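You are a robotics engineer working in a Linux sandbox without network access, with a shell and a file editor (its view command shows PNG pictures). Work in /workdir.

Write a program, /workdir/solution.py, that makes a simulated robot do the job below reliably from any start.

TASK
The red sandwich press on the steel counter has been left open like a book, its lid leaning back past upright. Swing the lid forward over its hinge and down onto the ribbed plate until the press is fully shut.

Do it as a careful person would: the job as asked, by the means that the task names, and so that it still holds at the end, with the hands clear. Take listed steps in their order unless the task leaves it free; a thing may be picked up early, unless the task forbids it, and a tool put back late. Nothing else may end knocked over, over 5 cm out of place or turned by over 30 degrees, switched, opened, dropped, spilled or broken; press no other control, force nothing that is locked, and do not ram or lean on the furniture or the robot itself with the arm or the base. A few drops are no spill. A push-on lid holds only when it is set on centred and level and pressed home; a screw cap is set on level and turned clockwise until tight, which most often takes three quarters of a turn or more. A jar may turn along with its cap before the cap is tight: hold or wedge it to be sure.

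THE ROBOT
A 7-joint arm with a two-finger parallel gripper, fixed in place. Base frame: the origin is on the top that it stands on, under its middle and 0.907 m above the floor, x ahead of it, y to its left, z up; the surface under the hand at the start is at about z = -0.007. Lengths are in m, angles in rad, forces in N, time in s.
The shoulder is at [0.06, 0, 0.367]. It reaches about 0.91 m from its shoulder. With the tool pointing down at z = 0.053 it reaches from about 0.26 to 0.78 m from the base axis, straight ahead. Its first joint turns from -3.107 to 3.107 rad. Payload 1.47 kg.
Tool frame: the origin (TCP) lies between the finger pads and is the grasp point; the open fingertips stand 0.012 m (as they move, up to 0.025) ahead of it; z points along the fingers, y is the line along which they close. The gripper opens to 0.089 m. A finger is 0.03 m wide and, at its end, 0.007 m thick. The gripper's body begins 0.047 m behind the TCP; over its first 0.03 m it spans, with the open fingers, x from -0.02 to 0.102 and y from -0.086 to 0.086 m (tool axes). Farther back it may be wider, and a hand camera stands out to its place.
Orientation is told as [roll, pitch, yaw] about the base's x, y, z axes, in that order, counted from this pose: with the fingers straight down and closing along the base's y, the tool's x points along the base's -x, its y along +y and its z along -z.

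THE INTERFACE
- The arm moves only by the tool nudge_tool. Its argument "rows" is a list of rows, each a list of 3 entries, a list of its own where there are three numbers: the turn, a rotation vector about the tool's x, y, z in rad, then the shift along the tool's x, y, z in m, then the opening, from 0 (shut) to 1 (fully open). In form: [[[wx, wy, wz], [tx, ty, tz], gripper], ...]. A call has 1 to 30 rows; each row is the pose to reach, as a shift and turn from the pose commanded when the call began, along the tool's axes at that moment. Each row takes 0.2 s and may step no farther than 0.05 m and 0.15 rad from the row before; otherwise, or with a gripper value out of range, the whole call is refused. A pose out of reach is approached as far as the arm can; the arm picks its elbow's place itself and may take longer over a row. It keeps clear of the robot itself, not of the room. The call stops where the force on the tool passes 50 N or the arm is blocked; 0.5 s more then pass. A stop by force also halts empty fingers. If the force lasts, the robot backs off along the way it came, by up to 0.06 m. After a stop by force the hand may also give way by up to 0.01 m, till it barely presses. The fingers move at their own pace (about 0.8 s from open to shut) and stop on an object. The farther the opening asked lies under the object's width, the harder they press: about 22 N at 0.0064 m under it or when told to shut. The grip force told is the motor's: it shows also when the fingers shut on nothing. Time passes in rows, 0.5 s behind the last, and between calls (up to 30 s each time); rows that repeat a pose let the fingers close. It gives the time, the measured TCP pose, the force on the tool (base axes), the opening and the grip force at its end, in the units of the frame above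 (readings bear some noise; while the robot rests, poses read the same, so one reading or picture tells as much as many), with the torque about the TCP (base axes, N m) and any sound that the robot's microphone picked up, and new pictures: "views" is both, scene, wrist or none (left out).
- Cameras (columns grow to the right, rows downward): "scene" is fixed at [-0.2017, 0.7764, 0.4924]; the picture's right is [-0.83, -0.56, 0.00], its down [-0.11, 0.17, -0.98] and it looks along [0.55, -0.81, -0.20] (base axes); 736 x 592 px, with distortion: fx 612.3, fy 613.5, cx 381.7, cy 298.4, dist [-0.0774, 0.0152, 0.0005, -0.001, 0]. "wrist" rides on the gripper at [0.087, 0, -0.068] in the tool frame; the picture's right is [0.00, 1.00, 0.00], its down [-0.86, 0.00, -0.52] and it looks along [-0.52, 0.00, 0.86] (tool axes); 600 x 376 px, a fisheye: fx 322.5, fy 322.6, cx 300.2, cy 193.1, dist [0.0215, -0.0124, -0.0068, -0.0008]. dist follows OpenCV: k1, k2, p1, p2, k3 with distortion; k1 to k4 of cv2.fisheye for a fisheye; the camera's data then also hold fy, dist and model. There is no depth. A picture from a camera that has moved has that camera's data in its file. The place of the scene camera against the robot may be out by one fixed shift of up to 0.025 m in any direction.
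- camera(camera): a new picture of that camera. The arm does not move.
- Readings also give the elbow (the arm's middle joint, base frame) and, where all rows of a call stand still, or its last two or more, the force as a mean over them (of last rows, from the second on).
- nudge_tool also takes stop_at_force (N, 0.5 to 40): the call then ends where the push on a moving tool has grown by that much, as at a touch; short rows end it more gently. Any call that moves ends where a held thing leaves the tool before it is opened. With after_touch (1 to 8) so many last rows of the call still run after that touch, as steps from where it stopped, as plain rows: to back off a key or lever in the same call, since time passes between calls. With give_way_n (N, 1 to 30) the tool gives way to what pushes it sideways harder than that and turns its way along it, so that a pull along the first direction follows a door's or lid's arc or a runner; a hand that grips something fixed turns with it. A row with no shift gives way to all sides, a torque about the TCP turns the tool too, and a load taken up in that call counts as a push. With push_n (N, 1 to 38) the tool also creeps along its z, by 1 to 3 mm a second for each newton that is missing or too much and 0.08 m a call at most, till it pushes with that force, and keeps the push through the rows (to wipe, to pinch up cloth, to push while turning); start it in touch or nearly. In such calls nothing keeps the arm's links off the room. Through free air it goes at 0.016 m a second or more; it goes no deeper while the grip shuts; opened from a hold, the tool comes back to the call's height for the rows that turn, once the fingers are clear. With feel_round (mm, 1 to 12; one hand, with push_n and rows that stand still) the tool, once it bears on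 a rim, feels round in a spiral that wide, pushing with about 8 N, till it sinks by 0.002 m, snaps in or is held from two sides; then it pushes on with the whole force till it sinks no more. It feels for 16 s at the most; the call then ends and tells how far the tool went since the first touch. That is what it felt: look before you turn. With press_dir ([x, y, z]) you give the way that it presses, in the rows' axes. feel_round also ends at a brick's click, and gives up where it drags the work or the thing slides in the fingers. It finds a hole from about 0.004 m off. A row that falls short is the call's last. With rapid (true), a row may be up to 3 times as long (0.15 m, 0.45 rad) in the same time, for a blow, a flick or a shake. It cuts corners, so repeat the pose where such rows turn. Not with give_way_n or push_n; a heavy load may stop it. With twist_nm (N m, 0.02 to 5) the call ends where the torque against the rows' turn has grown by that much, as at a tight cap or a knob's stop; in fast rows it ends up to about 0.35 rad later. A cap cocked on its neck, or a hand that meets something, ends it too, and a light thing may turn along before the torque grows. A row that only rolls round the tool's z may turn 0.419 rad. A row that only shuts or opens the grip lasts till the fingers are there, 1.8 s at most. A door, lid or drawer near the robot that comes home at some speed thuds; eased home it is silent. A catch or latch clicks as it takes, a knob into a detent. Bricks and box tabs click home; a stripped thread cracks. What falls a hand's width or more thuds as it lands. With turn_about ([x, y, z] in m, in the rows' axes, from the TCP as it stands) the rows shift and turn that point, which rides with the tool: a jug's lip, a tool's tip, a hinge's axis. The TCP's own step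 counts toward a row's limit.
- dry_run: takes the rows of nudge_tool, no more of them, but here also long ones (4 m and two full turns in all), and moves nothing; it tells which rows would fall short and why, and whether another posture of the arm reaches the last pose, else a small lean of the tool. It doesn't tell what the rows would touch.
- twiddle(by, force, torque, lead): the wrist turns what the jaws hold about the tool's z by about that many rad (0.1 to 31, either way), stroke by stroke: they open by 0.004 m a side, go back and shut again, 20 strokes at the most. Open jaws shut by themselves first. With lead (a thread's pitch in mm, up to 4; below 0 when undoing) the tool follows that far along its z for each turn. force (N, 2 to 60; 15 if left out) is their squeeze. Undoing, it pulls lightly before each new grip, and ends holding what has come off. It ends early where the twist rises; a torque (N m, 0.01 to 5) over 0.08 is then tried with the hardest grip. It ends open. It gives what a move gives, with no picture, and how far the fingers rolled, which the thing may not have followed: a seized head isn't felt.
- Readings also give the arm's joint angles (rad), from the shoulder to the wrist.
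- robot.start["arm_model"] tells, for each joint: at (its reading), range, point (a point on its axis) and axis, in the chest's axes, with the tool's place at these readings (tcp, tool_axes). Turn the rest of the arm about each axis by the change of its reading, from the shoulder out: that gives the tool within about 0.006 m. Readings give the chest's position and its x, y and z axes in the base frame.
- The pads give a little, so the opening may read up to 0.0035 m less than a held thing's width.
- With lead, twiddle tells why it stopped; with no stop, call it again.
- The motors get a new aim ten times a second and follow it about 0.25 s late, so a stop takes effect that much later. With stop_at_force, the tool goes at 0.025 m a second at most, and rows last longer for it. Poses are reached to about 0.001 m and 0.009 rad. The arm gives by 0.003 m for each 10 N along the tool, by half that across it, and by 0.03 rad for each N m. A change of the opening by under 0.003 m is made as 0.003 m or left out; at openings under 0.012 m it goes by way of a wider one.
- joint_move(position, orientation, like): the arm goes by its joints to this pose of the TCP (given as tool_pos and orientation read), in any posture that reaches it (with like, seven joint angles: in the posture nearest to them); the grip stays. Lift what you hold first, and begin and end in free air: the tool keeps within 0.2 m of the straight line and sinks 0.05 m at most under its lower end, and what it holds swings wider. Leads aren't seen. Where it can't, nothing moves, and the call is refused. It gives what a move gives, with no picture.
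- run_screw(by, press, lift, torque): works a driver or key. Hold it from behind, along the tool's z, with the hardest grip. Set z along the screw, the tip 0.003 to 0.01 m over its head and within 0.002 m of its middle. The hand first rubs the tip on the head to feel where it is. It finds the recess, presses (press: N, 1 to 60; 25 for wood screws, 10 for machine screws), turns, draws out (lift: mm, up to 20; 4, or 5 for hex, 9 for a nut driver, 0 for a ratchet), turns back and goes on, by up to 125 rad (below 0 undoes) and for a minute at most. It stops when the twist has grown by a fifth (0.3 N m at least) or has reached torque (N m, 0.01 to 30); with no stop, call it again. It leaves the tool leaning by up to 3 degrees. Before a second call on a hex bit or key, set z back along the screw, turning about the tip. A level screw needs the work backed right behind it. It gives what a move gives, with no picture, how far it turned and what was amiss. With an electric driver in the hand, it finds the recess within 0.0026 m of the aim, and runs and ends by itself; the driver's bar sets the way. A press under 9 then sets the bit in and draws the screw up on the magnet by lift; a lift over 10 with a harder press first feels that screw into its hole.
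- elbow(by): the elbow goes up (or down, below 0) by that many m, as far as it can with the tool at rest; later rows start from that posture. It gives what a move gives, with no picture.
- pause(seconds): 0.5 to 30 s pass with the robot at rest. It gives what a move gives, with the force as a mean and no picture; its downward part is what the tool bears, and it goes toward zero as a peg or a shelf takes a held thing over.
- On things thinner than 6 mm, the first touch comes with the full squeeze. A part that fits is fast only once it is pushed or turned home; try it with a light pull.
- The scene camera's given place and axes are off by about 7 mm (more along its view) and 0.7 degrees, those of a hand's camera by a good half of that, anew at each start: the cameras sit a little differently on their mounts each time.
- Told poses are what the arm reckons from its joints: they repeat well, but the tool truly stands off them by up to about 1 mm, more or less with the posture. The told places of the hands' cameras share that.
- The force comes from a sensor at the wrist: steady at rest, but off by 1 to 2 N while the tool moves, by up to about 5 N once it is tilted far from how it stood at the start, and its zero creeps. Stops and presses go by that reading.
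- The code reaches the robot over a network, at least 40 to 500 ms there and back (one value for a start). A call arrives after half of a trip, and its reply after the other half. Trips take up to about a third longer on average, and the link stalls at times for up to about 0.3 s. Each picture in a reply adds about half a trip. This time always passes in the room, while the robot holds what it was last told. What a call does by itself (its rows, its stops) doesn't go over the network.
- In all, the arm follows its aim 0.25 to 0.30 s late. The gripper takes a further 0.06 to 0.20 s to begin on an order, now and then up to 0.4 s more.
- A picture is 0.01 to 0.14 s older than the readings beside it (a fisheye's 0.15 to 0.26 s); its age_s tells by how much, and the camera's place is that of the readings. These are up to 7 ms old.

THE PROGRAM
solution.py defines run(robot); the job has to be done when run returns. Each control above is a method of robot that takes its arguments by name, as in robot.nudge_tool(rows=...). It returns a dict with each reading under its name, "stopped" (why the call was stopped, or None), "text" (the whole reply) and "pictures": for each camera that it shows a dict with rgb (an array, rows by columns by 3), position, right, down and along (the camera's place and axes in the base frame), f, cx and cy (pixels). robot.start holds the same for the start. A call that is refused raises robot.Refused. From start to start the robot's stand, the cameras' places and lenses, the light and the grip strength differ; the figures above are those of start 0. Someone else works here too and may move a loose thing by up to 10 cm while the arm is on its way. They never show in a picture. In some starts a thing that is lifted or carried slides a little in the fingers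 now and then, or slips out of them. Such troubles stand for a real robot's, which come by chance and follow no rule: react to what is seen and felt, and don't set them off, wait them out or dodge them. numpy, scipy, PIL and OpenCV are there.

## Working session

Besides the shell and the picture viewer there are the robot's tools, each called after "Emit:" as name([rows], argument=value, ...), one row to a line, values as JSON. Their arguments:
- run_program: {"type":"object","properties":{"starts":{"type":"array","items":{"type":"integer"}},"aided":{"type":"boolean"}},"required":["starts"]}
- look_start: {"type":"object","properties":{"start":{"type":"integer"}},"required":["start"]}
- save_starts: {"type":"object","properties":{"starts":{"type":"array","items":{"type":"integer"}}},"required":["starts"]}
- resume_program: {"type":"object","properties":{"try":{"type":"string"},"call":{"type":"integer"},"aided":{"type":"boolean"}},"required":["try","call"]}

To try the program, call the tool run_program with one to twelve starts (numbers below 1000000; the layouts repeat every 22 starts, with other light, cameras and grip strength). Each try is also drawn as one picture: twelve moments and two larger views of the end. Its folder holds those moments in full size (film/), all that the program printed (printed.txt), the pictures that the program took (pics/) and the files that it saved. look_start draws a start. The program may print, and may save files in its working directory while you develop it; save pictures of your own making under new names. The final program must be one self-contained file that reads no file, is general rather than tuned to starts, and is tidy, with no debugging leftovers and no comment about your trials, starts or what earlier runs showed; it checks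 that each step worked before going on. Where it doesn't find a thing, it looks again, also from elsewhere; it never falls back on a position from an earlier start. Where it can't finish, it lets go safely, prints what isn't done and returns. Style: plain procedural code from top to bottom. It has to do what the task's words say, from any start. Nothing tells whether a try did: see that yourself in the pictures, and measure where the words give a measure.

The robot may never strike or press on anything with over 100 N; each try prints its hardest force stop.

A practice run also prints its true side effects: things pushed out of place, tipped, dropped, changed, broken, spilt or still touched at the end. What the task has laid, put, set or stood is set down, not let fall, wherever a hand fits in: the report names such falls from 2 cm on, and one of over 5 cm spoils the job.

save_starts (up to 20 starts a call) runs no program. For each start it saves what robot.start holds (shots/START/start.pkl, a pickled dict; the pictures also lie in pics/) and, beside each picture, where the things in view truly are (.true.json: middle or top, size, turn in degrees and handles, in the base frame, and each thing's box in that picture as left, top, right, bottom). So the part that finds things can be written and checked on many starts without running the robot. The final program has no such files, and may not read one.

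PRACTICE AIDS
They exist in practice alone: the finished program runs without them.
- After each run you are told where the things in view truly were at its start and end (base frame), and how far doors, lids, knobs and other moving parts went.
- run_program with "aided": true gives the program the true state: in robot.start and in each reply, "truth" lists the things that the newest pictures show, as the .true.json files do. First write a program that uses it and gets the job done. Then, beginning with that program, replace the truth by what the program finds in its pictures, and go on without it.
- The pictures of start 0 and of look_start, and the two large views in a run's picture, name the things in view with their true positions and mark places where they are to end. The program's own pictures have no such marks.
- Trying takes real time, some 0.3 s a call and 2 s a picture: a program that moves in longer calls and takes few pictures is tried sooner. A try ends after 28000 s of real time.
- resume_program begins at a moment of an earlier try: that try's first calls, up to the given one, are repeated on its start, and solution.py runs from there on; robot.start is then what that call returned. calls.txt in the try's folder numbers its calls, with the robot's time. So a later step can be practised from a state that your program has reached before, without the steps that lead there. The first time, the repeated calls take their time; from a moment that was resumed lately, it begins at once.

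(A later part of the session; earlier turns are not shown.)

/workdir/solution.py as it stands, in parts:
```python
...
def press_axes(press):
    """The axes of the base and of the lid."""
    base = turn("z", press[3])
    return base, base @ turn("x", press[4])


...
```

Emit:
run_program(starts=[29,7,6,23])

```text
start 29: the program ran to its end; ended at 69 s after 19 calls; force stops 0; side effects: none; picture: runs/007_start29/film.png
truly, at the start (base frame, m): sandwich press plate middle [0.561, 0.136, 0.205], turned to 100.0 degrees (shut 0.0, open 100.0)
truly, at the end (base frame, m): sandwich press plate middle [0.429, 0.268, 0.092], turned to -0.0 degrees (shut 0.0, open 100.0)
truly, parts that move: sandwich press plate turns from 0 (shut) to 100 (open) degrees: 100 at the start, -0 to 100 on the way, -0 at the end; sandwich press switch turns from -7 (shut) to 7 (open) degrees: -7 at the start, -7 to -7 on the way, -7 at the end
DBG score 0.75 DBG score 0.72 DBG view [0.5263, 0.1709, 0.0613, 0.7928, 1.7488]
DBG score 0.68 DBG view [0.5281, 0.1708, 0.0594, 0.7885, 1.7637]
DBG touch 0.06954138677195226 [-0.1, 0.0, 1.1] [0.5271, 0.1699, 0.0604, 0.7906, 1.7562]
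DBG score 0.75 DBG score 0.74 DBG moved 0.0010582710772855028
DBG width 0.0216
DBG swing 3.9 [-0.2, 0.8, -4.4] 0.0275 None
DBG home -0.5 [0.9, -1.8, 2.6] [0.144, 0.225, 0.5429] stopped in row 18: the force on the tool []
DBG score 0.74 DBG score 0.80 DBG shut [0.3 0.5]
The press is shut.

start 7: the program ran to its end; ended at 74 s after 19 calls; force stops 0; side effects: none; picture: runs/007_start7/film.png
truly, at the start (base frame, m): sandwich press plate middle [0.561, 0.136, 0.205], turned to 100.0 degrees (shut 0.0, open 100.0)
truly, at the end (base frame, m): sandwich press plate middle [0.429, 0.268, 0.092], turned to -0.0 degrees (shut 0.0, open 100.0)
truly, parts that move: sandwich press plate turns from 0 (shut) to 100 (open) degrees: 100 at the start, -0 to 100 on the way, -0 at the end; sandwich press switch turns from -7 (shut) to 7 (open) degrees: -7 at the start, -7 to -7 on the way, -7 at the end
DBG score 0.73 DBG score 0.72 DBG view [0.5265, 0.1709, 0.0677, 0.7834, 1.7684]
DBG score 0.71 DBG view [0.5305, 0.1699, 0.0677, 0.7791, 1.7597]
DBG touch 0.07009210583636849 [0.0, 0.1, 1.2] [0.528, 0.1684, 0.0677, 0.7813, 1.7641]
DBG score 0.73 DBG score 0.72 DBG moved 0.00045357232028738636
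DBG width 0.0216
DBG swing 3.7 [-2.5, 2.5, -6.0] 0.0279 None
DBG home -0.9 [0.9, 0.7, 0.5] [0.1548, 0.224, 0.5391] stopped in row 18: the force on the tool []
DBG score 0.65 DBG score 0.78 DBG shut [0.5 0.4]
The press is shut.

start 6: the program ran to its end; ended at 69 s after 19 calls; force stops 0; side effects: none; picture: runs/007_start6/film.png
truly, at the start (base frame, m): sandwich press plate middle [0.482, 0.081, 0.196], turned to 100.0 degrees (shut 0.0, open 100.0)
truly, at the end (base frame, m): sandwich press plate middle [0.353, 0.215, 0.083], turned to -0.0 degrees (shut 0.0, open 100.0)
truly, parts that move: sandwich press plate turns from 0 (shut) to 100 (open) degrees: 100 at the start, -0 to 100 on the way, -0 at the end; sandwich press switch turns from -7 (shut) to 7 (open) degrees: -7 at the start, -7 to -7 on the way, -7 at the end
DBG score 0.74 DBG score 0.75 DBG view [0.4557, 0.1098, 0.059, 0.7649, 1.7374]
DBG score 0.69 DBG view [0.4488, 0.1087, 0.0554, 0.7707, 1.7531]
DBG touch 0.060597289371426055 [-0.6, 0.5, 0.7] [0.4517, 0.1128, 0.0572, 0.7678, 1.7452]
DBG score 0.75 DBG score 0.73 DBG moved 0.0009358819780325261
DBG width 0.0216
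DBG swing 3.8 [-1.4, 0.6, -3.8] 0.0276 None
DBG home -0.7 [-0.1, -1.2, 3.5] [0.159, 0.206, 0.5581] stopped in row 18: the force on the tool []
DBG score 0.77 DBG score 0.80 DBG shut [ 0.3 -0.3]
The press is shut.

start 23: the program ran to its end; ended at 71 s after 19 calls; force stops 0; side effects: none; picture: runs/007_start23/film.png
truly, at the start (base frame, m): sandwich press plate middle [0.537, 0.179, 0.197], turned to 100.0 degrees (shut 0.0, open 100.0)
truly, at the end (base frame, m): sandwich press plate middle [0.397, 0.303, 0.084], turned to -0.0 degrees (shut 0.0, open 100.0)
truly, parts that move: sandwich press plate turns from 0 (shut) to 100 (open) degrees: 100 at the start, -0 to 100 on the way, -0 at the end; sandwich press switch turns from -7 (shut) to 7 (open) degrees: -7 at the start, -7 to -7 on the way, -7 at the end
DBG score 0.72 DBG score 0.72 DBG view [0.4979, 0.2118, 0.0714, 0.8531, 1.7441]
DBG score 0.67 DBG view [0.5047, 0.2146, 0.0691, 0.8531, 1.76]
DBG touch 0.061354090090691205 [-0.5, 0.0, 0.8] [0.5027, 0.2098, 0.0703, 0.8531, 1.752]
DBG score 0.71 DBG score 0.69 DBG moved 0.0002185599203268718
DBG width 0.0216
DBG swing 3.7 [-1.6, 1.4, -4.5] 0.0281 None
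DBG home -0.9 [2.5, -0.8, 1.6] [0.108, 0.2421, 0.5339] stopped in row 18: the force on the tool []
DBG score 0.70 DBG score 0.77 DBG shut [-0.1  0.1]
The press is shut.
```

View /workdir/runs/007_start7/film.png

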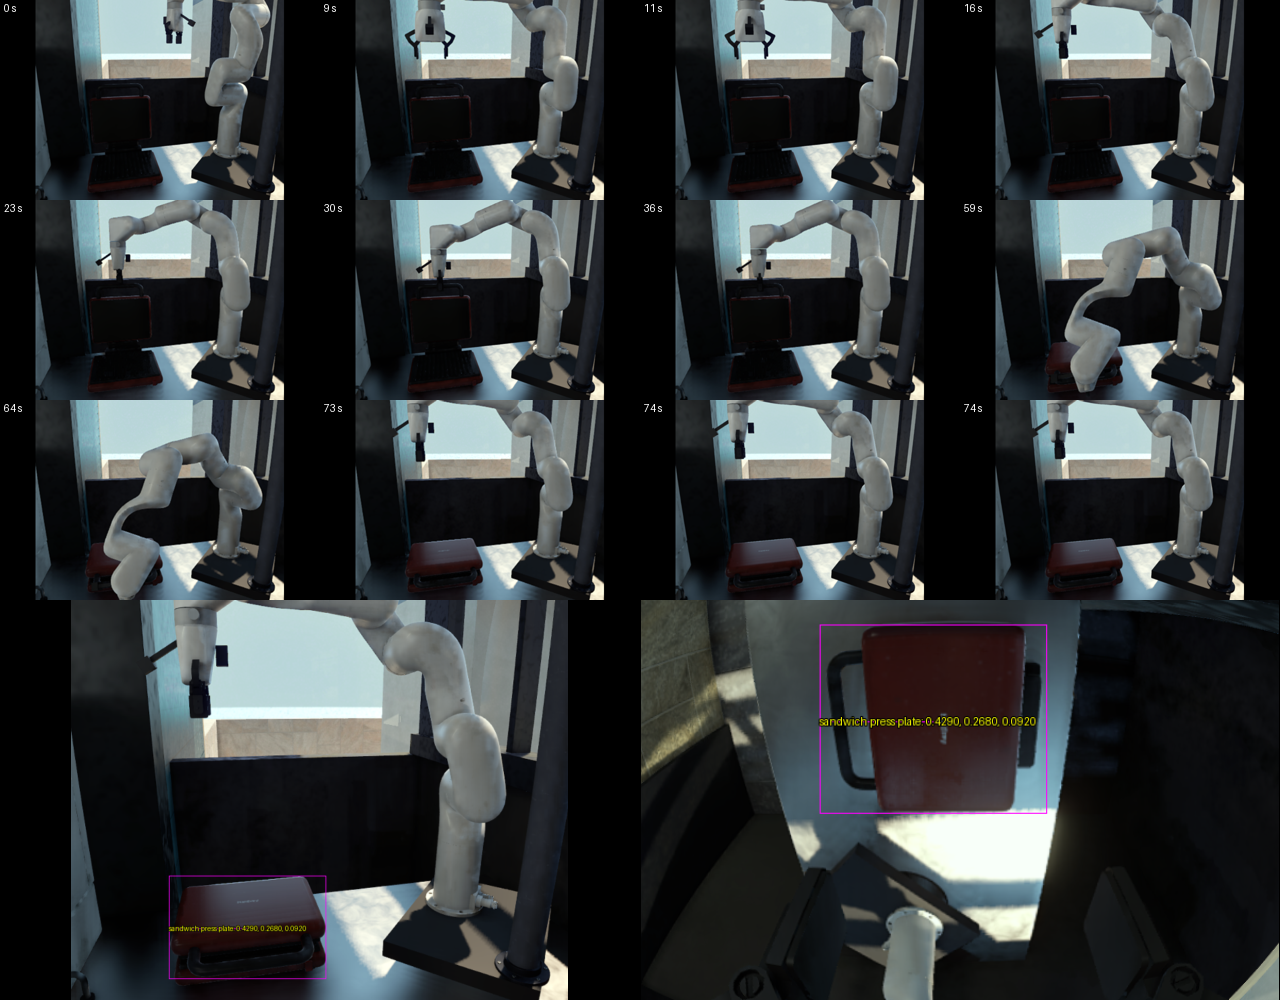

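```bash
cd /workdir && cp solution.py sol_v2_dbg.py && sed -n '/^def feel_for_bar/,$p' solution.py | grep -v DBG
```

```text
def feel_for_bar(robot):
    """Squeeze to learn whether the bar is in the fingers, then ease off so that it can turn there."""
    width = set_fingers(robot, 0.0)["gripper_width"]
    return set_fingers(robot, LOOSE_HOLD), abs(width - BAR_WIDTH) < 0.005


def take_handle(robot, reading, press, scene_before):
    """Close the fingers round the bar. Gives the reading and whether they hold it."""
    # Aim a little off the nearer end stop, so that closing never presses the lid against it.
    if press[4] > np.pi / 4:
        angle, width = press[4] - np.radians(1.5), 0.07
    else:
        angle, width = max(press[4], 0.0) + np.radians(1.0), 0.052
    outside, astride = grip_pose(press, angle, STAND_OFF), grip_pose(press, angle)
    above = np.array([*outside[0][:2], reading["tool_pos"][2]]), grip_axes(press)
    reading = move(robot, set_fingers(robot, width), [above, outside], width)
    if not reached(reading, outside):
        return reading, False
    reading = move(robot, reading, [astride], width, stop_at_force=6, views="scene")
    if not reached(reading, astride) or has_moved(scene_before, reading["pictures"]["scene"], press):
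        return reading, False
    return feel_for_bar(robot)


def lower_lid(robot, reading, press):
    """Swing the lid down and ease it onto the plate. Gives the reading and whether it bore there."""
    start = hand_angle(reading, press)
    reading = swing(robot, reading, press, np.radians(4), np.radians(3.5), 20)
    if not reading["stopped"]:
        reading = swing(robot, reading, press, np.radians(-5), np.radians(0.35), 12)
        if touched(reading) and abs(hand_angle(reading, press)) < SHUT_WITHIN:
            return reading, True
    # A lid let go of part way would slam, so it is led back to where it rested.
    reading, held = feel_for_bar(robot)
    if held and hand_angle(reading, press) > SHUT_WITHIN:
        reading = swing(robot, reading, press, start, np.radians(3.5), 20)
    return reading, False


def let_go(robot, reading, press):
    """Open, draw the fingers straight off the bar, rise clear and look."""
    width = min(max(reading["gripper_width"], RELEASE_WIDTH), FULL_OPENING)
    reading = set_fingers(robot, width)
    place, axes = tool_pose(reading)
    clear = place - STAND_OFF * axes[:, 2], axes
    reading = move(robot, reading, [clear], width, stop_at_force=10)
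    if reached(reading, clear):
        above = np.array([*clear[0][:2], press[2] + LOOK_HEIGHT - 0.04]), grip_axes(press)
        move(robot, reading, [above, view_pose(press, *VIEWS[-1])], width)
    return look(robot)


def shut_press(robot):
    """Gives None when the press is shut and the hand is clear, else what went wrong."""
    reading, last, trouble = robot.start, None, None
    for _ in range(ATTEMPTS):
        rough = find_press(robot, reading, last)
        if rough is None:
            return "the press was not found"
        reading, press = measure_press(robot, rough)
        if press is None:
            trouble = "the press could not be measured"
            continue
        scene, held, home = reading["pictures"]["scene"], False, False
        if press[4] > np.radians(85):
            reading, height = touch_bar(robot, reading, press)
        else:
            height = press[2] if last is None else last[2]
        if height is not None:
            press[2] = height
            last = press
            reading, held = take_handle(robot, reading, press, scene)
        if held:
            reading, home = lower_lid(robot, reading, press)
        reading = let_go(robot, reading, press)
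        if reading["tool_pos"][2] < press[2] + LOOK_HEIGHT - 0.05:
            return "the hand could not get clear of the press"
        if home and looks_shut(reading["pictures"], press):
            return None
        trouble = "the lid did not come fully down" if held else "the handle could not be taken"
    return trouble


def run(robot):
    try:
        trouble = shut_press(robot)
    except robot.Refused as refusal:
        set_fingers(robot, RELEASE_WIDTH)
        trouble = f"the robot refused a move ({refusal})"
    print(f"Shutting the press is not done: {trouble}." if trouble else "The press is shut.")
```

```bash
cd /workdir && cat solution.py
```

```text
"""Shut the red sandwich press: find it, take its handle and swing the lid down.

A press pose is [x, y, z, yaw, lid angle]: the middle of the hinge and the heading of its axis.
The press's own axes are: along the hinge, towards its front, up.
"""
import itertools

import cv2
import numpy as np
from scipy.spatial.transform import Rotation

UP = np.array([0.0, 0.0, 1.0])
TOOL_DOWN = np.diag([-1.0, 1.0, -1.0])
FULL_OPENING = 0.089
SHUT_FINGERTIPS = 0.025
SHOULDER_X = 0.06

# The shut press as rounded boxes about its hinge: low corner, high corner, edge radius.
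BASE = ((-0.148, 0.022, -0.058), (0.148, 0.247, -0.025), 0.015)
RIBBED_PLATE = ((-0.137, 0.032, -0.028), (0.137, 0.235, -0.016), 0.003)
LID_PLATE = ((-0.137, 0.032, -0.008), (0.137, 0.235, 0.006), 0.003)
LID = ((-0.148, 0.022, 0.003), (0.148, 0.247, 0.044), 0.016)
HANDLE = (((-0.111, 0.243, 0.003), (-0.089, 0.305, 0.025), 0.011),
          ((0.089, 0.243, 0.003), (0.111, 0.305, 0.025), 0.011),
          ((-0.104, 0.290, 0.003), (0.104, 0.312, 0.025), 0.011))
BAR_MIDDLE = np.array([0.0, 0.301, 0.014])
BAR_WIDTH = 0.022
HINGE_HEIGHT = 0.07

POSE_STEP = np.array([0.001, 0.001, 0.001, 0.005, 0.004])
GOOD_MATCH = 0.55
SHUT_WITHIN = np.radians(3)
LOOK_HEIGHT = 0.45
# Close views: along the hinge and forward of it in m, swivel of the hand in degrees.
VIEWS = ((0.0, 0.175, 0), (0.06, 0.05, 90), (-0.02, 0.15, -10), (0.07, 0.11, 90))
STAND_OFF = 0.07
LOOSE_HOLD = 0.027
RELEASE_WIDTH = 0.042
ATTEMPTS = 5


# Seeing

def rounded_box(low, high, radius):
    """Points whose convex hull is the box."""
    low, high = np.array(low), np.array(high)
    corner = np.array([v for v in itertools.product(range(5), repeat=3) if sum(v) == 4], float)
    corner /= np.linalg.norm(corner, axis=1, keepdims=True)
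    signs = np.array(list(itertools.product((-1, 1), repeat=3)))
    reach = (high - low) / 2 + radius * (corner - 1)
    return ((low + high) / 2 + signs[:, None] * reach).reshape(-1, 3)


HULLS = {box: rounded_box(*box) for box in (BASE, RIBBED_PLATE, LID_PLATE, LID, *HANDLE)}


def turn(axis, angle):
    return Rotation.from_euler(axis, angle).as_matrix()


def press_axes(press):
    """The axes of the base and of the lid."""
    base = turn("z", press[3])
    return base, base @ turn("x", press[4])


def with_angle(press, angle):
    return np.array([*press[:4], angle])


def bar_place(press):
    return press[:3] + press_axes(press)[1] @ BAR_MIDDLE


def make_view(picture):
    """An undistorted image of the picture's redness and brightness, with its pinhole camera."""
    rgb = cv2.GaussianBlur(np.asarray(picture["rgb"], np.float32), (0, 0), 0.7) + 4
    red, green = rgb[..., 0], rgb[..., 1] * np.median(rgb[..., 0] / rgb[..., 1])
    image = np.dstack([np.clip(2 * (red - green) / (red + green), 0, 1), np.log(rgb.mean(axis=2) + 6)])
    lens = np.array([[picture["f"], 0, picture["cx"]],
                     [0, picture.get("fy", picture["f"]), picture["cy"]], [0, 0, 1]])
    distortion = np.array(picture.get("dist", np.zeros(5)), float)
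    size, pinhole, mapper = red.shape[::-1], lens, cv2.initUndistortRectifyMap
    if picture.get("model") == "fisheye":
        size, pinhole = (640, 448), np.array([[290.0, 0, 320], [0, 290, 224], [0, 0, 1]])
        mapper = cv2.fisheye.initUndistortRectifyMap
    maps = mapper(lens, distortion, np.eye(3), pinhole, size, cv2.CV_32FC1)
    return {"image": cv2.remap(image, *maps, cv2.INTER_LINEAR, borderMode=cv2.BORDER_REPLICATE),
            "covered": cv2.remap(np.ones_like(red), *maps, cv2.INTER_LINEAR),
            "camera": pinhole @ np.array([picture["right"], picture["down"], picture["along"]]),
            "eye": np.array(picture["position"], float)}


def project(view, points):
    rays = (points - view["eye"]) @ view["camera"].T
    return rays[..., :2] / np.maximum(rays[..., 2:], 0.02)


def shrunk(image, shrink):
    return cv2.resize(image, None, fx=1 / shrink, fy=1 / shrink, interpolation=cv2.INTER_AREA)


def draw_press(view, press, shrink):
    """The image that a press at this pose would give; its parts are painted from far to near."""
    base_axes, lid_axes = press_axes(press)
    eye = (view["eye"] - press[:3]) @ lid_axes
    lid = (LID_PLATE, LID) if eye[2] > LID[0][2] else (LID, LID_PLATE)
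    lid = lid + HANDLE if eye[1] > LID[1][1] else HANDLE + lid
    height, width = np.round(np.array(view["covered"].shape) / shrink).astype(int)
    canvas = np.zeros((3 * height, 3 * width, 2), np.uint8)
    for axes, boxes in ((base_axes, (BASE, RIBBED_PLATE)), (lid_axes, lid)):
        for box in boxes:
            pixels = (project(view, press[:3] + HULLS[box] @ axes.T) + 0.5) * 3 / shrink - 0.5
            outline = cv2.convexHull((16 * pixels).astype(np.int32))
            cv2.fillConvexPoly(canvas, outline, (255 * (box in (BASE, LID)), 255), cv2.LINE_8, 4)
    return shrunk(canvas, 3).astype(np.float32) / 255


def features(image, covered):
    """Local red contrast and edge directions: what stays the same under glare and colour cast."""
    smooth = cv2.GaussianBlur(image, (0, 0), 0.8)
    across, down = (cv2.Sobel(smooth, -1, *order, scale=1 / 8) for order in ((1, 0), (0, 1)))
    xx, yy, xy = (m[..., 0] + m[..., 1] for m in (across * across, down * down, across * down))
    strength = np.sqrt(xx + yy) + 1e-6
    weight = 0.6 / (strength * (strength + 0.1))
    red = smooth[..., 0] - cv2.blur(image[..., 0], (13, 13))
    return (np.array([red, (xx - yy) * weight, 2 * xy * weight]) * covered).ravel()


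def fit_press(view, press, shrinks):
    """Refine a pose by Gauss-Newton steps, coarse to fine. Gives the pose and how well it matches."""
    press = np.array(press, float)
    for shrink in shrinks:
        steps = POSE_STEP * shrink
        covered = shrunk(view["covered"], shrink)
        seen = features(shrunk(view["image"], shrink), covered)
        for _ in range(10):
            drawn, *nudged = (features(draw_press(view, press + step, shrink), covered)
                              for step in (0, *np.diag(steps), *np.diag(-steps)))
            power = drawn @ drawn + 1
            gain = max(drawn @ seen / power, 0.05)
            slopes = gain / 2 * (np.array(nudged[:5]) - nudged[5:])
            slopes -= np.outer(slopes @ drawn, drawn) / power
            normal = slopes @ slopes.T
            damping = (1e-3 * np.trace(normal) + 1e-9) * np.eye(5)
            change = np.linalg.solve(normal + damping, slopes @ (seen - gain * drawn))
            press += steps * change / max(1, np.abs(change).max() / 3)
            if np.abs(change).max() < 0.15:
                break
    near = seen[np.abs(drawn) > 1e-3]
    return press, drawn @ seen / np.sqrt(power * (near @ near + 0.02 * power))


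def rim_points(box, margin):
    """Points round a shell at half its height, the margin outside it."""
    low, high = np.array(box[0]), np.array(box[1])
    ring = [(u, v, 0) for u, v in itertools.product(np.linspace(-1, 1, 4), repeat=2)
            if max(abs(u), abs(v)) == 1]
    return (low + high) / 2 + np.array(ring) * ((high - low) / 2 + margin)


def likely_poses(view, guess):
    """Poses within the arm's reach that have red on the shells' rims and none around them.

    A shut press looks alike from front and back, so low lids are sought only near a guessed heading.
    """
    yaws, angles = np.radians(np.arange(-180, 180, 10)), np.radians([100, 70])
    if guess is not None:
        yaws, angles = guess[3] + np.radians(np.arange(-40, 41, 10)), np.radians([100, 70, 35, 0])
    places = np.array([(x, y, HINGE_HEIGHT) for x in np.arange(0, 0.85, 0.02)
                       for y in np.arange(-0.8, 0.8, 0.02) if 0.2 < np.hypot(x, y) < 0.85])
    red = cv2.dilate(view["image"][..., 0] * view["covered"], np.ones((11, 11)))
    red = np.pad(cv2.GaussianBlur(red, (0, 0), 4), 1)
    ranked = []
    for yaw, angle in itertools.product(yaws, angles):
        base_axes, lid_axes = press_axes([0, 0, 0, yaw, angle])
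        score = np.zeros(len(places))
        for margin, weight in ((-0.004, 1), (0.05, -1)):
            rim = np.vstack([rim_points(BASE, margin) @ base_axes.T, rim_points(LID, margin) @ lid_axes.T])
            pixels = project(view, places[:, None] + rim) + 1.5
            pixels = np.clip(pixels, 0, np.array(red.shape[::-1]) - 1).astype(int)
            score += weight * red[pixels[..., 1], pixels[..., 0]].mean(axis=1)
        ranked.append((score.max(), [*places[score.argmax()], yaw, angle]))
    poses = [pose for _, pose in sorted(ranked, reverse=True)]
    return poses[:12] if guess is None else poses[:4] + [guess]


def press_in(picture, guess):
    """The pose of the press that the picture shows, or None. The guess may be None."""
    view = make_view(picture)
    fits = [fit_press(view, pose, (8, 4)) for pose in likely_poses(view, guess)]
    fits.sort(key=lambda fit: -fit[1])
    for rough in [pose for pose, _ in fits if possible(pose)][:2]:
        press, score = fit_press(view, rough, (2, 1))
        print("DBG score %.2f" % score, end=" ")
        if score > GOOD_MATCH and possible(press):
            return press
    return None


def possible(press):
    """Whether a pose is one that the press can have."""
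    return abs(press[2] - HINGE_HEIGHT) < 0.06 and np.radians(-8) < press[4] < np.radians(125)


def search_press(pictures, guess):
    """A rough pose from the first camera that makes out the press, or None."""
    for camera in ("scene", "wrist"):
        press = press_in(pictures[camera], guess)
        if press is not None:
            return press
    return None


def apart(press, other):
    """How far two poses differ at the hinge or at the handle."""
    return max(np.linalg.norm(press[:3] - other[:3]), np.linalg.norm(bar_place(press) - bar_place(other)))


def has_moved(before, after, press):
    """Whether two pictures of the fixed camera show the press in different places."""
    old = press_in(before, press)
    if old is None:
        return False
    new = press_in(after, old)
    print("DBG moved", None if new is None else apart(old, new))
    return new is None or apart(old, new) > 0.012


def looks_shut(pictures, press):
    """Whether the cameras that make out the press all see its lid down."""
    poses = [press_in(picture, with_angle(press, 0.0)) for picture in pictures.values()]
    angles = [pose[4] for pose in poses if pose is not None]
    print("DBG shut", np.degrees(angles).round(1))
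    return bool(angles) and max(angles) < SHUT_WITHIN


# Moving

def tool_pose(reading):
    axes = Rotation.from_euler("xyz", reading["orientation"]).as_matrix() @ TOOL_DOWN
    return np.array(reading["tool_pos"], float), axes


def move(robot, reading, poses, width, **options):
    """Go through (place, axes) poses on straight lines; ends early where the robot stops."""
    path = [tool_pose(reading)]
    for place, axes in poses:
        from_place, from_axes = path[-1]
        spin = Rotation.from_matrix(from_axes.T @ axes).as_rotvec()
        count = int(max(np.linalg.norm(place - from_place) / 0.03, np.linalg.norm(spin) / 0.12)) + 1
        for part in np.arange(1, count + 1) / count:
            path.append((from_place + part * (place - from_place),
                         from_axes @ Rotation.from_rotvec(part * spin).as_matrix()))
    for first in range(1, len(path), 30):
        here, held = path[first - 1]
        rows = [[Rotation.from_matrix(held.T @ axes).as_rotvec().tolist(),
                 (held.T @ (place - here)).tolist(), float(width / FULL_OPENING)]
                for place, axes in path[first:first + 30]]
        reading = robot.nudge_tool(rows=rows, **options)
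        if reading["stopped"]:
            break
    return reading


def reached(reading, pose):
    return not reading["stopped"] and np.linalg.norm(tool_pose(reading)[0] - pose[0]) < 0.005


def touched(reading):
    return "force" in (reading["stopped"] or "")


def set_fingers(robot, width):
    return robot.nudge_tool(rows=[[[0, 0, 0], [0, 0, 0], float(width / FULL_OPENING)]] * 2)


def hover(robot, place, yaw):
    """Point the hand down over a place, with the elbow up and the wrist unwound."""
    bearing = float(np.arctan2(place[1], place[0] - SHOULDER_X))
    roll = float((bearing - yaw) % (2 * np.pi) - np.pi)
    return robot.joint_move(position=[float(value) for value in place], orientation=[0.0, 0.0, float(yaw)],
                            like=[bearing, -0.3, 0.0, 1.7, 0.0, 1.7, roll])


def look(robot):
    """Both pictures, taken with the arm at rest and the fingers open."""
    return robot.nudge_tool(rows=[[[0, 0, 0], [0, 0, 0], 1.0]], views="both")


def outer_side(press):
    """Which end of the hinge points away from the robot; the hand camera rides on that side."""
    return 1 if press_axes(press)[0][:, 0] @ press[:3] > 0 else -1


def view_pose(press, along, forward, swivel):
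    """A pose above the lid's sweep; without swivel the hand camera faces the press's front."""
    side = outer_side(press)
    place = press[:3] + press_axes(press)[0] @ [side * along, forward, LOOK_HEIGHT]
    return place, turn("z", press[3] - np.pi / 2 - side * np.radians(swivel)) @ TOOL_DOWN


def grip_axes(press, tip=0.0):
    """Fingers that close across the bar, the hand tipped from upright towards the press's front."""
    side = outer_side(press)
    return press_axes(press)[0] @ turn("x", -tip) @ np.diag([side, -side, -1.0])


def grip_pose(press, angle, back=0.0):
    """The fingers astride the bar at a lid angle. The hand tips half as far as the lid does."""
    axes = grip_axes(press, max(np.radians(50) - angle / 2, 0.0))
    return bar_place(with_angle(press, angle)) - back * axes[:, 2], axes


def hand_angle(reading, press):
    """The lid angle at which the bar lies between the fingers."""
    place = (tool_pose(reading)[0] - press[:3]) @ press_axes(press)[0]
    return np.arctan2(place[2], place[1]) - np.arctan2(BAR_MIDDLE[2], BAR_MIDDLE[1])


def swing(robot, reading, press, angle, step, force):
    """Lead the bar along its arc to a lid angle, stopping at that much resistance."""
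    start = hand_angle(reading, press)
    angles = np.linspace(start, angle, int(abs(angle - start) / step) + 2)[1:]
    return move(robot, reading, [grip_pose(press, a) for a in angles], LOOSE_HOLD, stop_at_force=force)


# The steps of the job

def find_press(robot, reading, last):
    """A rough pose of the press; where the pictures don't show it, look from other places."""
    press = search_press(reading["pictures"], last)
    for bearing in (0.0, 0.7, -0.7):
        if press is not None:
            break
        hover(robot, [0.36 * np.cos(bearing), 0.36 * np.sin(bearing), 0.58], bearing - np.pi / 2)
        press = search_press(look(robot)["pictures"], last)
    return press


def measure_press(robot, rough):
    """Look from close by until two views in a row agree. Gives the reading and the pose, or None."""
    reading = hover(robot, view_pose(rough, *VIEWS[0])[0], rough[3] - np.pi / 2)
    last, last_heading = None, None
    for view in VIEWS:
        if not reading["stopped"]:
            reading = move(robot, reading, [view_pose(rough, *view)], FULL_OPENING)
        if reading["stopped"]:
            return look(robot), None
        reading = look(robot)
        press = press_in(reading["pictures"]["wrist"], rough)
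        heading = np.exp(1j * reading["orientation"][2])
        print("DBG view", None if press is None else press.round(4).tolist())
        if press is not None and last is not None and apart(press, last) < 0.022:
            # The camera's mounting error turns with the hand, so two headings cancel it sideways.
            place = (complex(*last[:2]) * heading - complex(*press[:2]) * last_heading) / (heading - last_heading)
            return reading, np.array([place.real, place.imag, *(press[2:] + last[2:]) / 2])
        last, last_heading = press, heading
        rough = rough if press is None else press
    return reading, None


def touch_bar(robot, reading, press):
    """Touch the raised bar lightly from above. Gives the reading and the hinge's height, or None."""
    axes = grip_axes(press)
    expected = bar_place(press) + (BAR_WIDTH / 2 + SHUT_FINGERTIPS) * UP
    over = expected + 0.024 * UP, axes
    reading = move(robot, reading, [(expected + 0.08 * UP, axes), over], 0.0)
    if not reached(reading, over):
        return reading, None
    descent = [(over[0] - 0.0016 * row * UP, axes) for row in range(1, 31)]
    reading = move(robot, reading, descent, 0.0, stop_at_force=3)
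    height = press[2] + reading["tool_pos"][2] - expected[2] if touched(reading) else None
    print("DBG touch", height, reading["wrist_force"], press.round(4).tolist())
    return move(robot, reading, [(expected + 0.035 * UP, axes)], 0.0), height


def feel_for_bar(robot):
    """Squeeze to learn whether the bar is in the fingers, then ease off so that it can turn there."""
    width = set_fingers(robot, 0.0)["gripper_width"]
    print("DBG width", width)
    return set_fingers(robot, LOOSE_HOLD), abs(width - BAR_WIDTH) < 0.005


def take_handle(robot, reading, press, scene_before):
    """Close the fingers round the bar. Gives the reading and whether they hold it."""
    # Aim a little off the nearer end stop, so that closing never presses the lid against it.
    if press[4] > np.pi / 4:
        angle, width = press[4] - np.radians(1.5), 0.07
    else:
        angle, width = max(press[4], 0.0) + np.radians(1.0), 0.052
    outside, astride = grip_pose(press, angle, STAND_OFF), grip_pose(press, angle)
    above = np.array([*outside[0][:2], reading["tool_pos"][2]]), grip_axes(press)
    reading = move(robot, set_fingers(robot, width), [above, outside], width)
    if not reached(reading, outside):
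        return reading, False
    reading = move(robot, reading, [astride], width, stop_at_force=6, views="scene")
    if not reached(reading, astride) or has_moved(scene_before, reading["pictures"]["scene"], press):
        return reading, False
    return feel_for_bar(robot)


def lower_lid(robot, reading, press):
    """Swing the lid down and ease it onto the plate. Gives the reading and whether it bore there."""
    start = hand_angle(reading, press)
    reading = swing(robot, reading, press, np.radians(4), np.radians(3.5), 20)
    print("DBG swing", np.degrees(hand_angle(reading, press)).round(1), reading["wrist_force"], reading["gripper_width"], reading["stopped"])
    if not reading["stopped"]:
        reading = swing(robot, reading, press, np.radians(-5), np.radians(0.35), 12)
        print("DBG home", np.degrees(hand_angle(reading, press)).round(1), reading["wrist_force"], reading["elbow"], (reading["stopped"] or "")[:40], [l for l in reading["text"].split("\n") if "sound" in l or "hear" in l])
        if touched(reading) and abs(hand_angle(reading, press)) < SHUT_WITHIN:
            return reading, True
    # A lid let go of part way would slam, so it is led back to where it rested.
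    reading, held = feel_for_bar(robot)
    if held and hand_angle(reading, press) > SHUT_WITHIN:
        reading = swing(robot, reading, press, start, np.radians(3.5), 20)
    return reading, False


def let_go(robot, reading, press):
    """Open, draw the fingers straight off the bar, rise clear and look."""
    width = min(max(reading["gripper_width"], RELEASE_WIDTH), FULL_OPENING)
    reading = set_fingers(robot, width)
    place, axes = tool_pose(reading)
    clear = place - STAND_OFF * axes[:, 2], axes
    reading = move(robot, reading, [clear], width, stop_at_force=10)
    if reached(reading, clear):
        above = np.array([*clear[0][:2], press[2] + LOOK_HEIGHT - 0.04]), grip_axes(press)
        move(robot, reading, [above, view_pose(press, *VIEWS[-1])], width)
    return look(robot)


def shut_press(robot):
    """Gives None when the press is shut and the hand is clear, else what went wrong."""
    reading, last, trouble = robot.start, None, None
    for _ in range(ATTEMPTS):
        rough = find_press(robot, reading, last)
        if rough is None:
            return "the press was not found"
        reading, press = measure_press(robot, rough)
        if press is None:
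            trouble = "the press could not be measured"
            continue
        scene, held, home = reading["pictures"]["scene"], False, False
        if press[4] > np.radians(85):
            reading, height = touch_bar(robot, reading, press)
        else:
            height = press[2] if last is None else last[2]
        if height is not None:
            press[2] = height
            last = press
            reading, held = take_handle(robot, reading, press, scene)
        if held:
            reading, home = lower_lid(robot, reading, press)
        reading = let_go(robot, reading, press)
        if reading["tool_pos"][2] < press[2] + LOOK_HEIGHT - 0.05:
            return "the hand could not get clear of the press"
        if home and looks_shut(reading["pictures"], press):
            return None
        trouble = "the lid did not come fully down" if held else "the handle could not be taken"
    return trouble


def run(robot):
    try:
        trouble = shut_press(robot)
    except robot.Refused as refusal:
        set_fingers(robot, RELEASE_WIDTH)
        trouble = f"the robot refused a move ({refusal})"
    print(f"Shutting the press is not done: {trouble}." if trouble else "The press is shut.")
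```

```bash
cd /workdir && cp solution.py sol_v2_dbg.py && cat > faults.py <<'EOF'


_real = dict(looks_shut=looks_shut, has_moved=has_moved, search_press=search_press, swing=swing, touch_bar=touch_bar, measure_press=measure_press)
_real_run = run
def run(robot):
    import zlib
    k = zlib.crc32(np.asarray(robot.start["pictures"]["scene"]["rgb"]).tobytes()) % len(KINDS)
    kind = KINDS[k]
    print("FAULT", kind)
    g = globals()
    def once(name, fake):
        def f(*a, **kw):
            g[name] = _real[name]
            print("FAULT fires", name)
            return fake(*a, **kw)
        g[name] = f
    if kind == "shut":
        once("looks_shut", lambda *a: False)
    elif kind == "moved":
        once("has_moved", lambda *a: True)
    elif kind == "search":
        once("search_press", lambda *a: None)
    elif kind == "swing":
        def fake(robot, reading, press, angle, step, force):
            r = dict(_real["swing"](robot, reading, press, np.radians(35), step, force))
            r["stopped"] = "force"
            return r
        once("swing", fake)
    elif kind == "offset":
        def fake(robot, rough):
            r, p = _real["measure_press"](robot, rough)
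            p[:3] += press_axes(p)[0] @ [0, 0.06, 0]
            return r, p
        once("measure_press", fake)
    _real_run(robot)
EOF
(cat sol_v2_dbg.py; echo 'KINDS = ["shut","moved","search","swing","offset"]'; cat faults.py) > solution.py && python3 -c "import solution"
```

```text
(no output)
```

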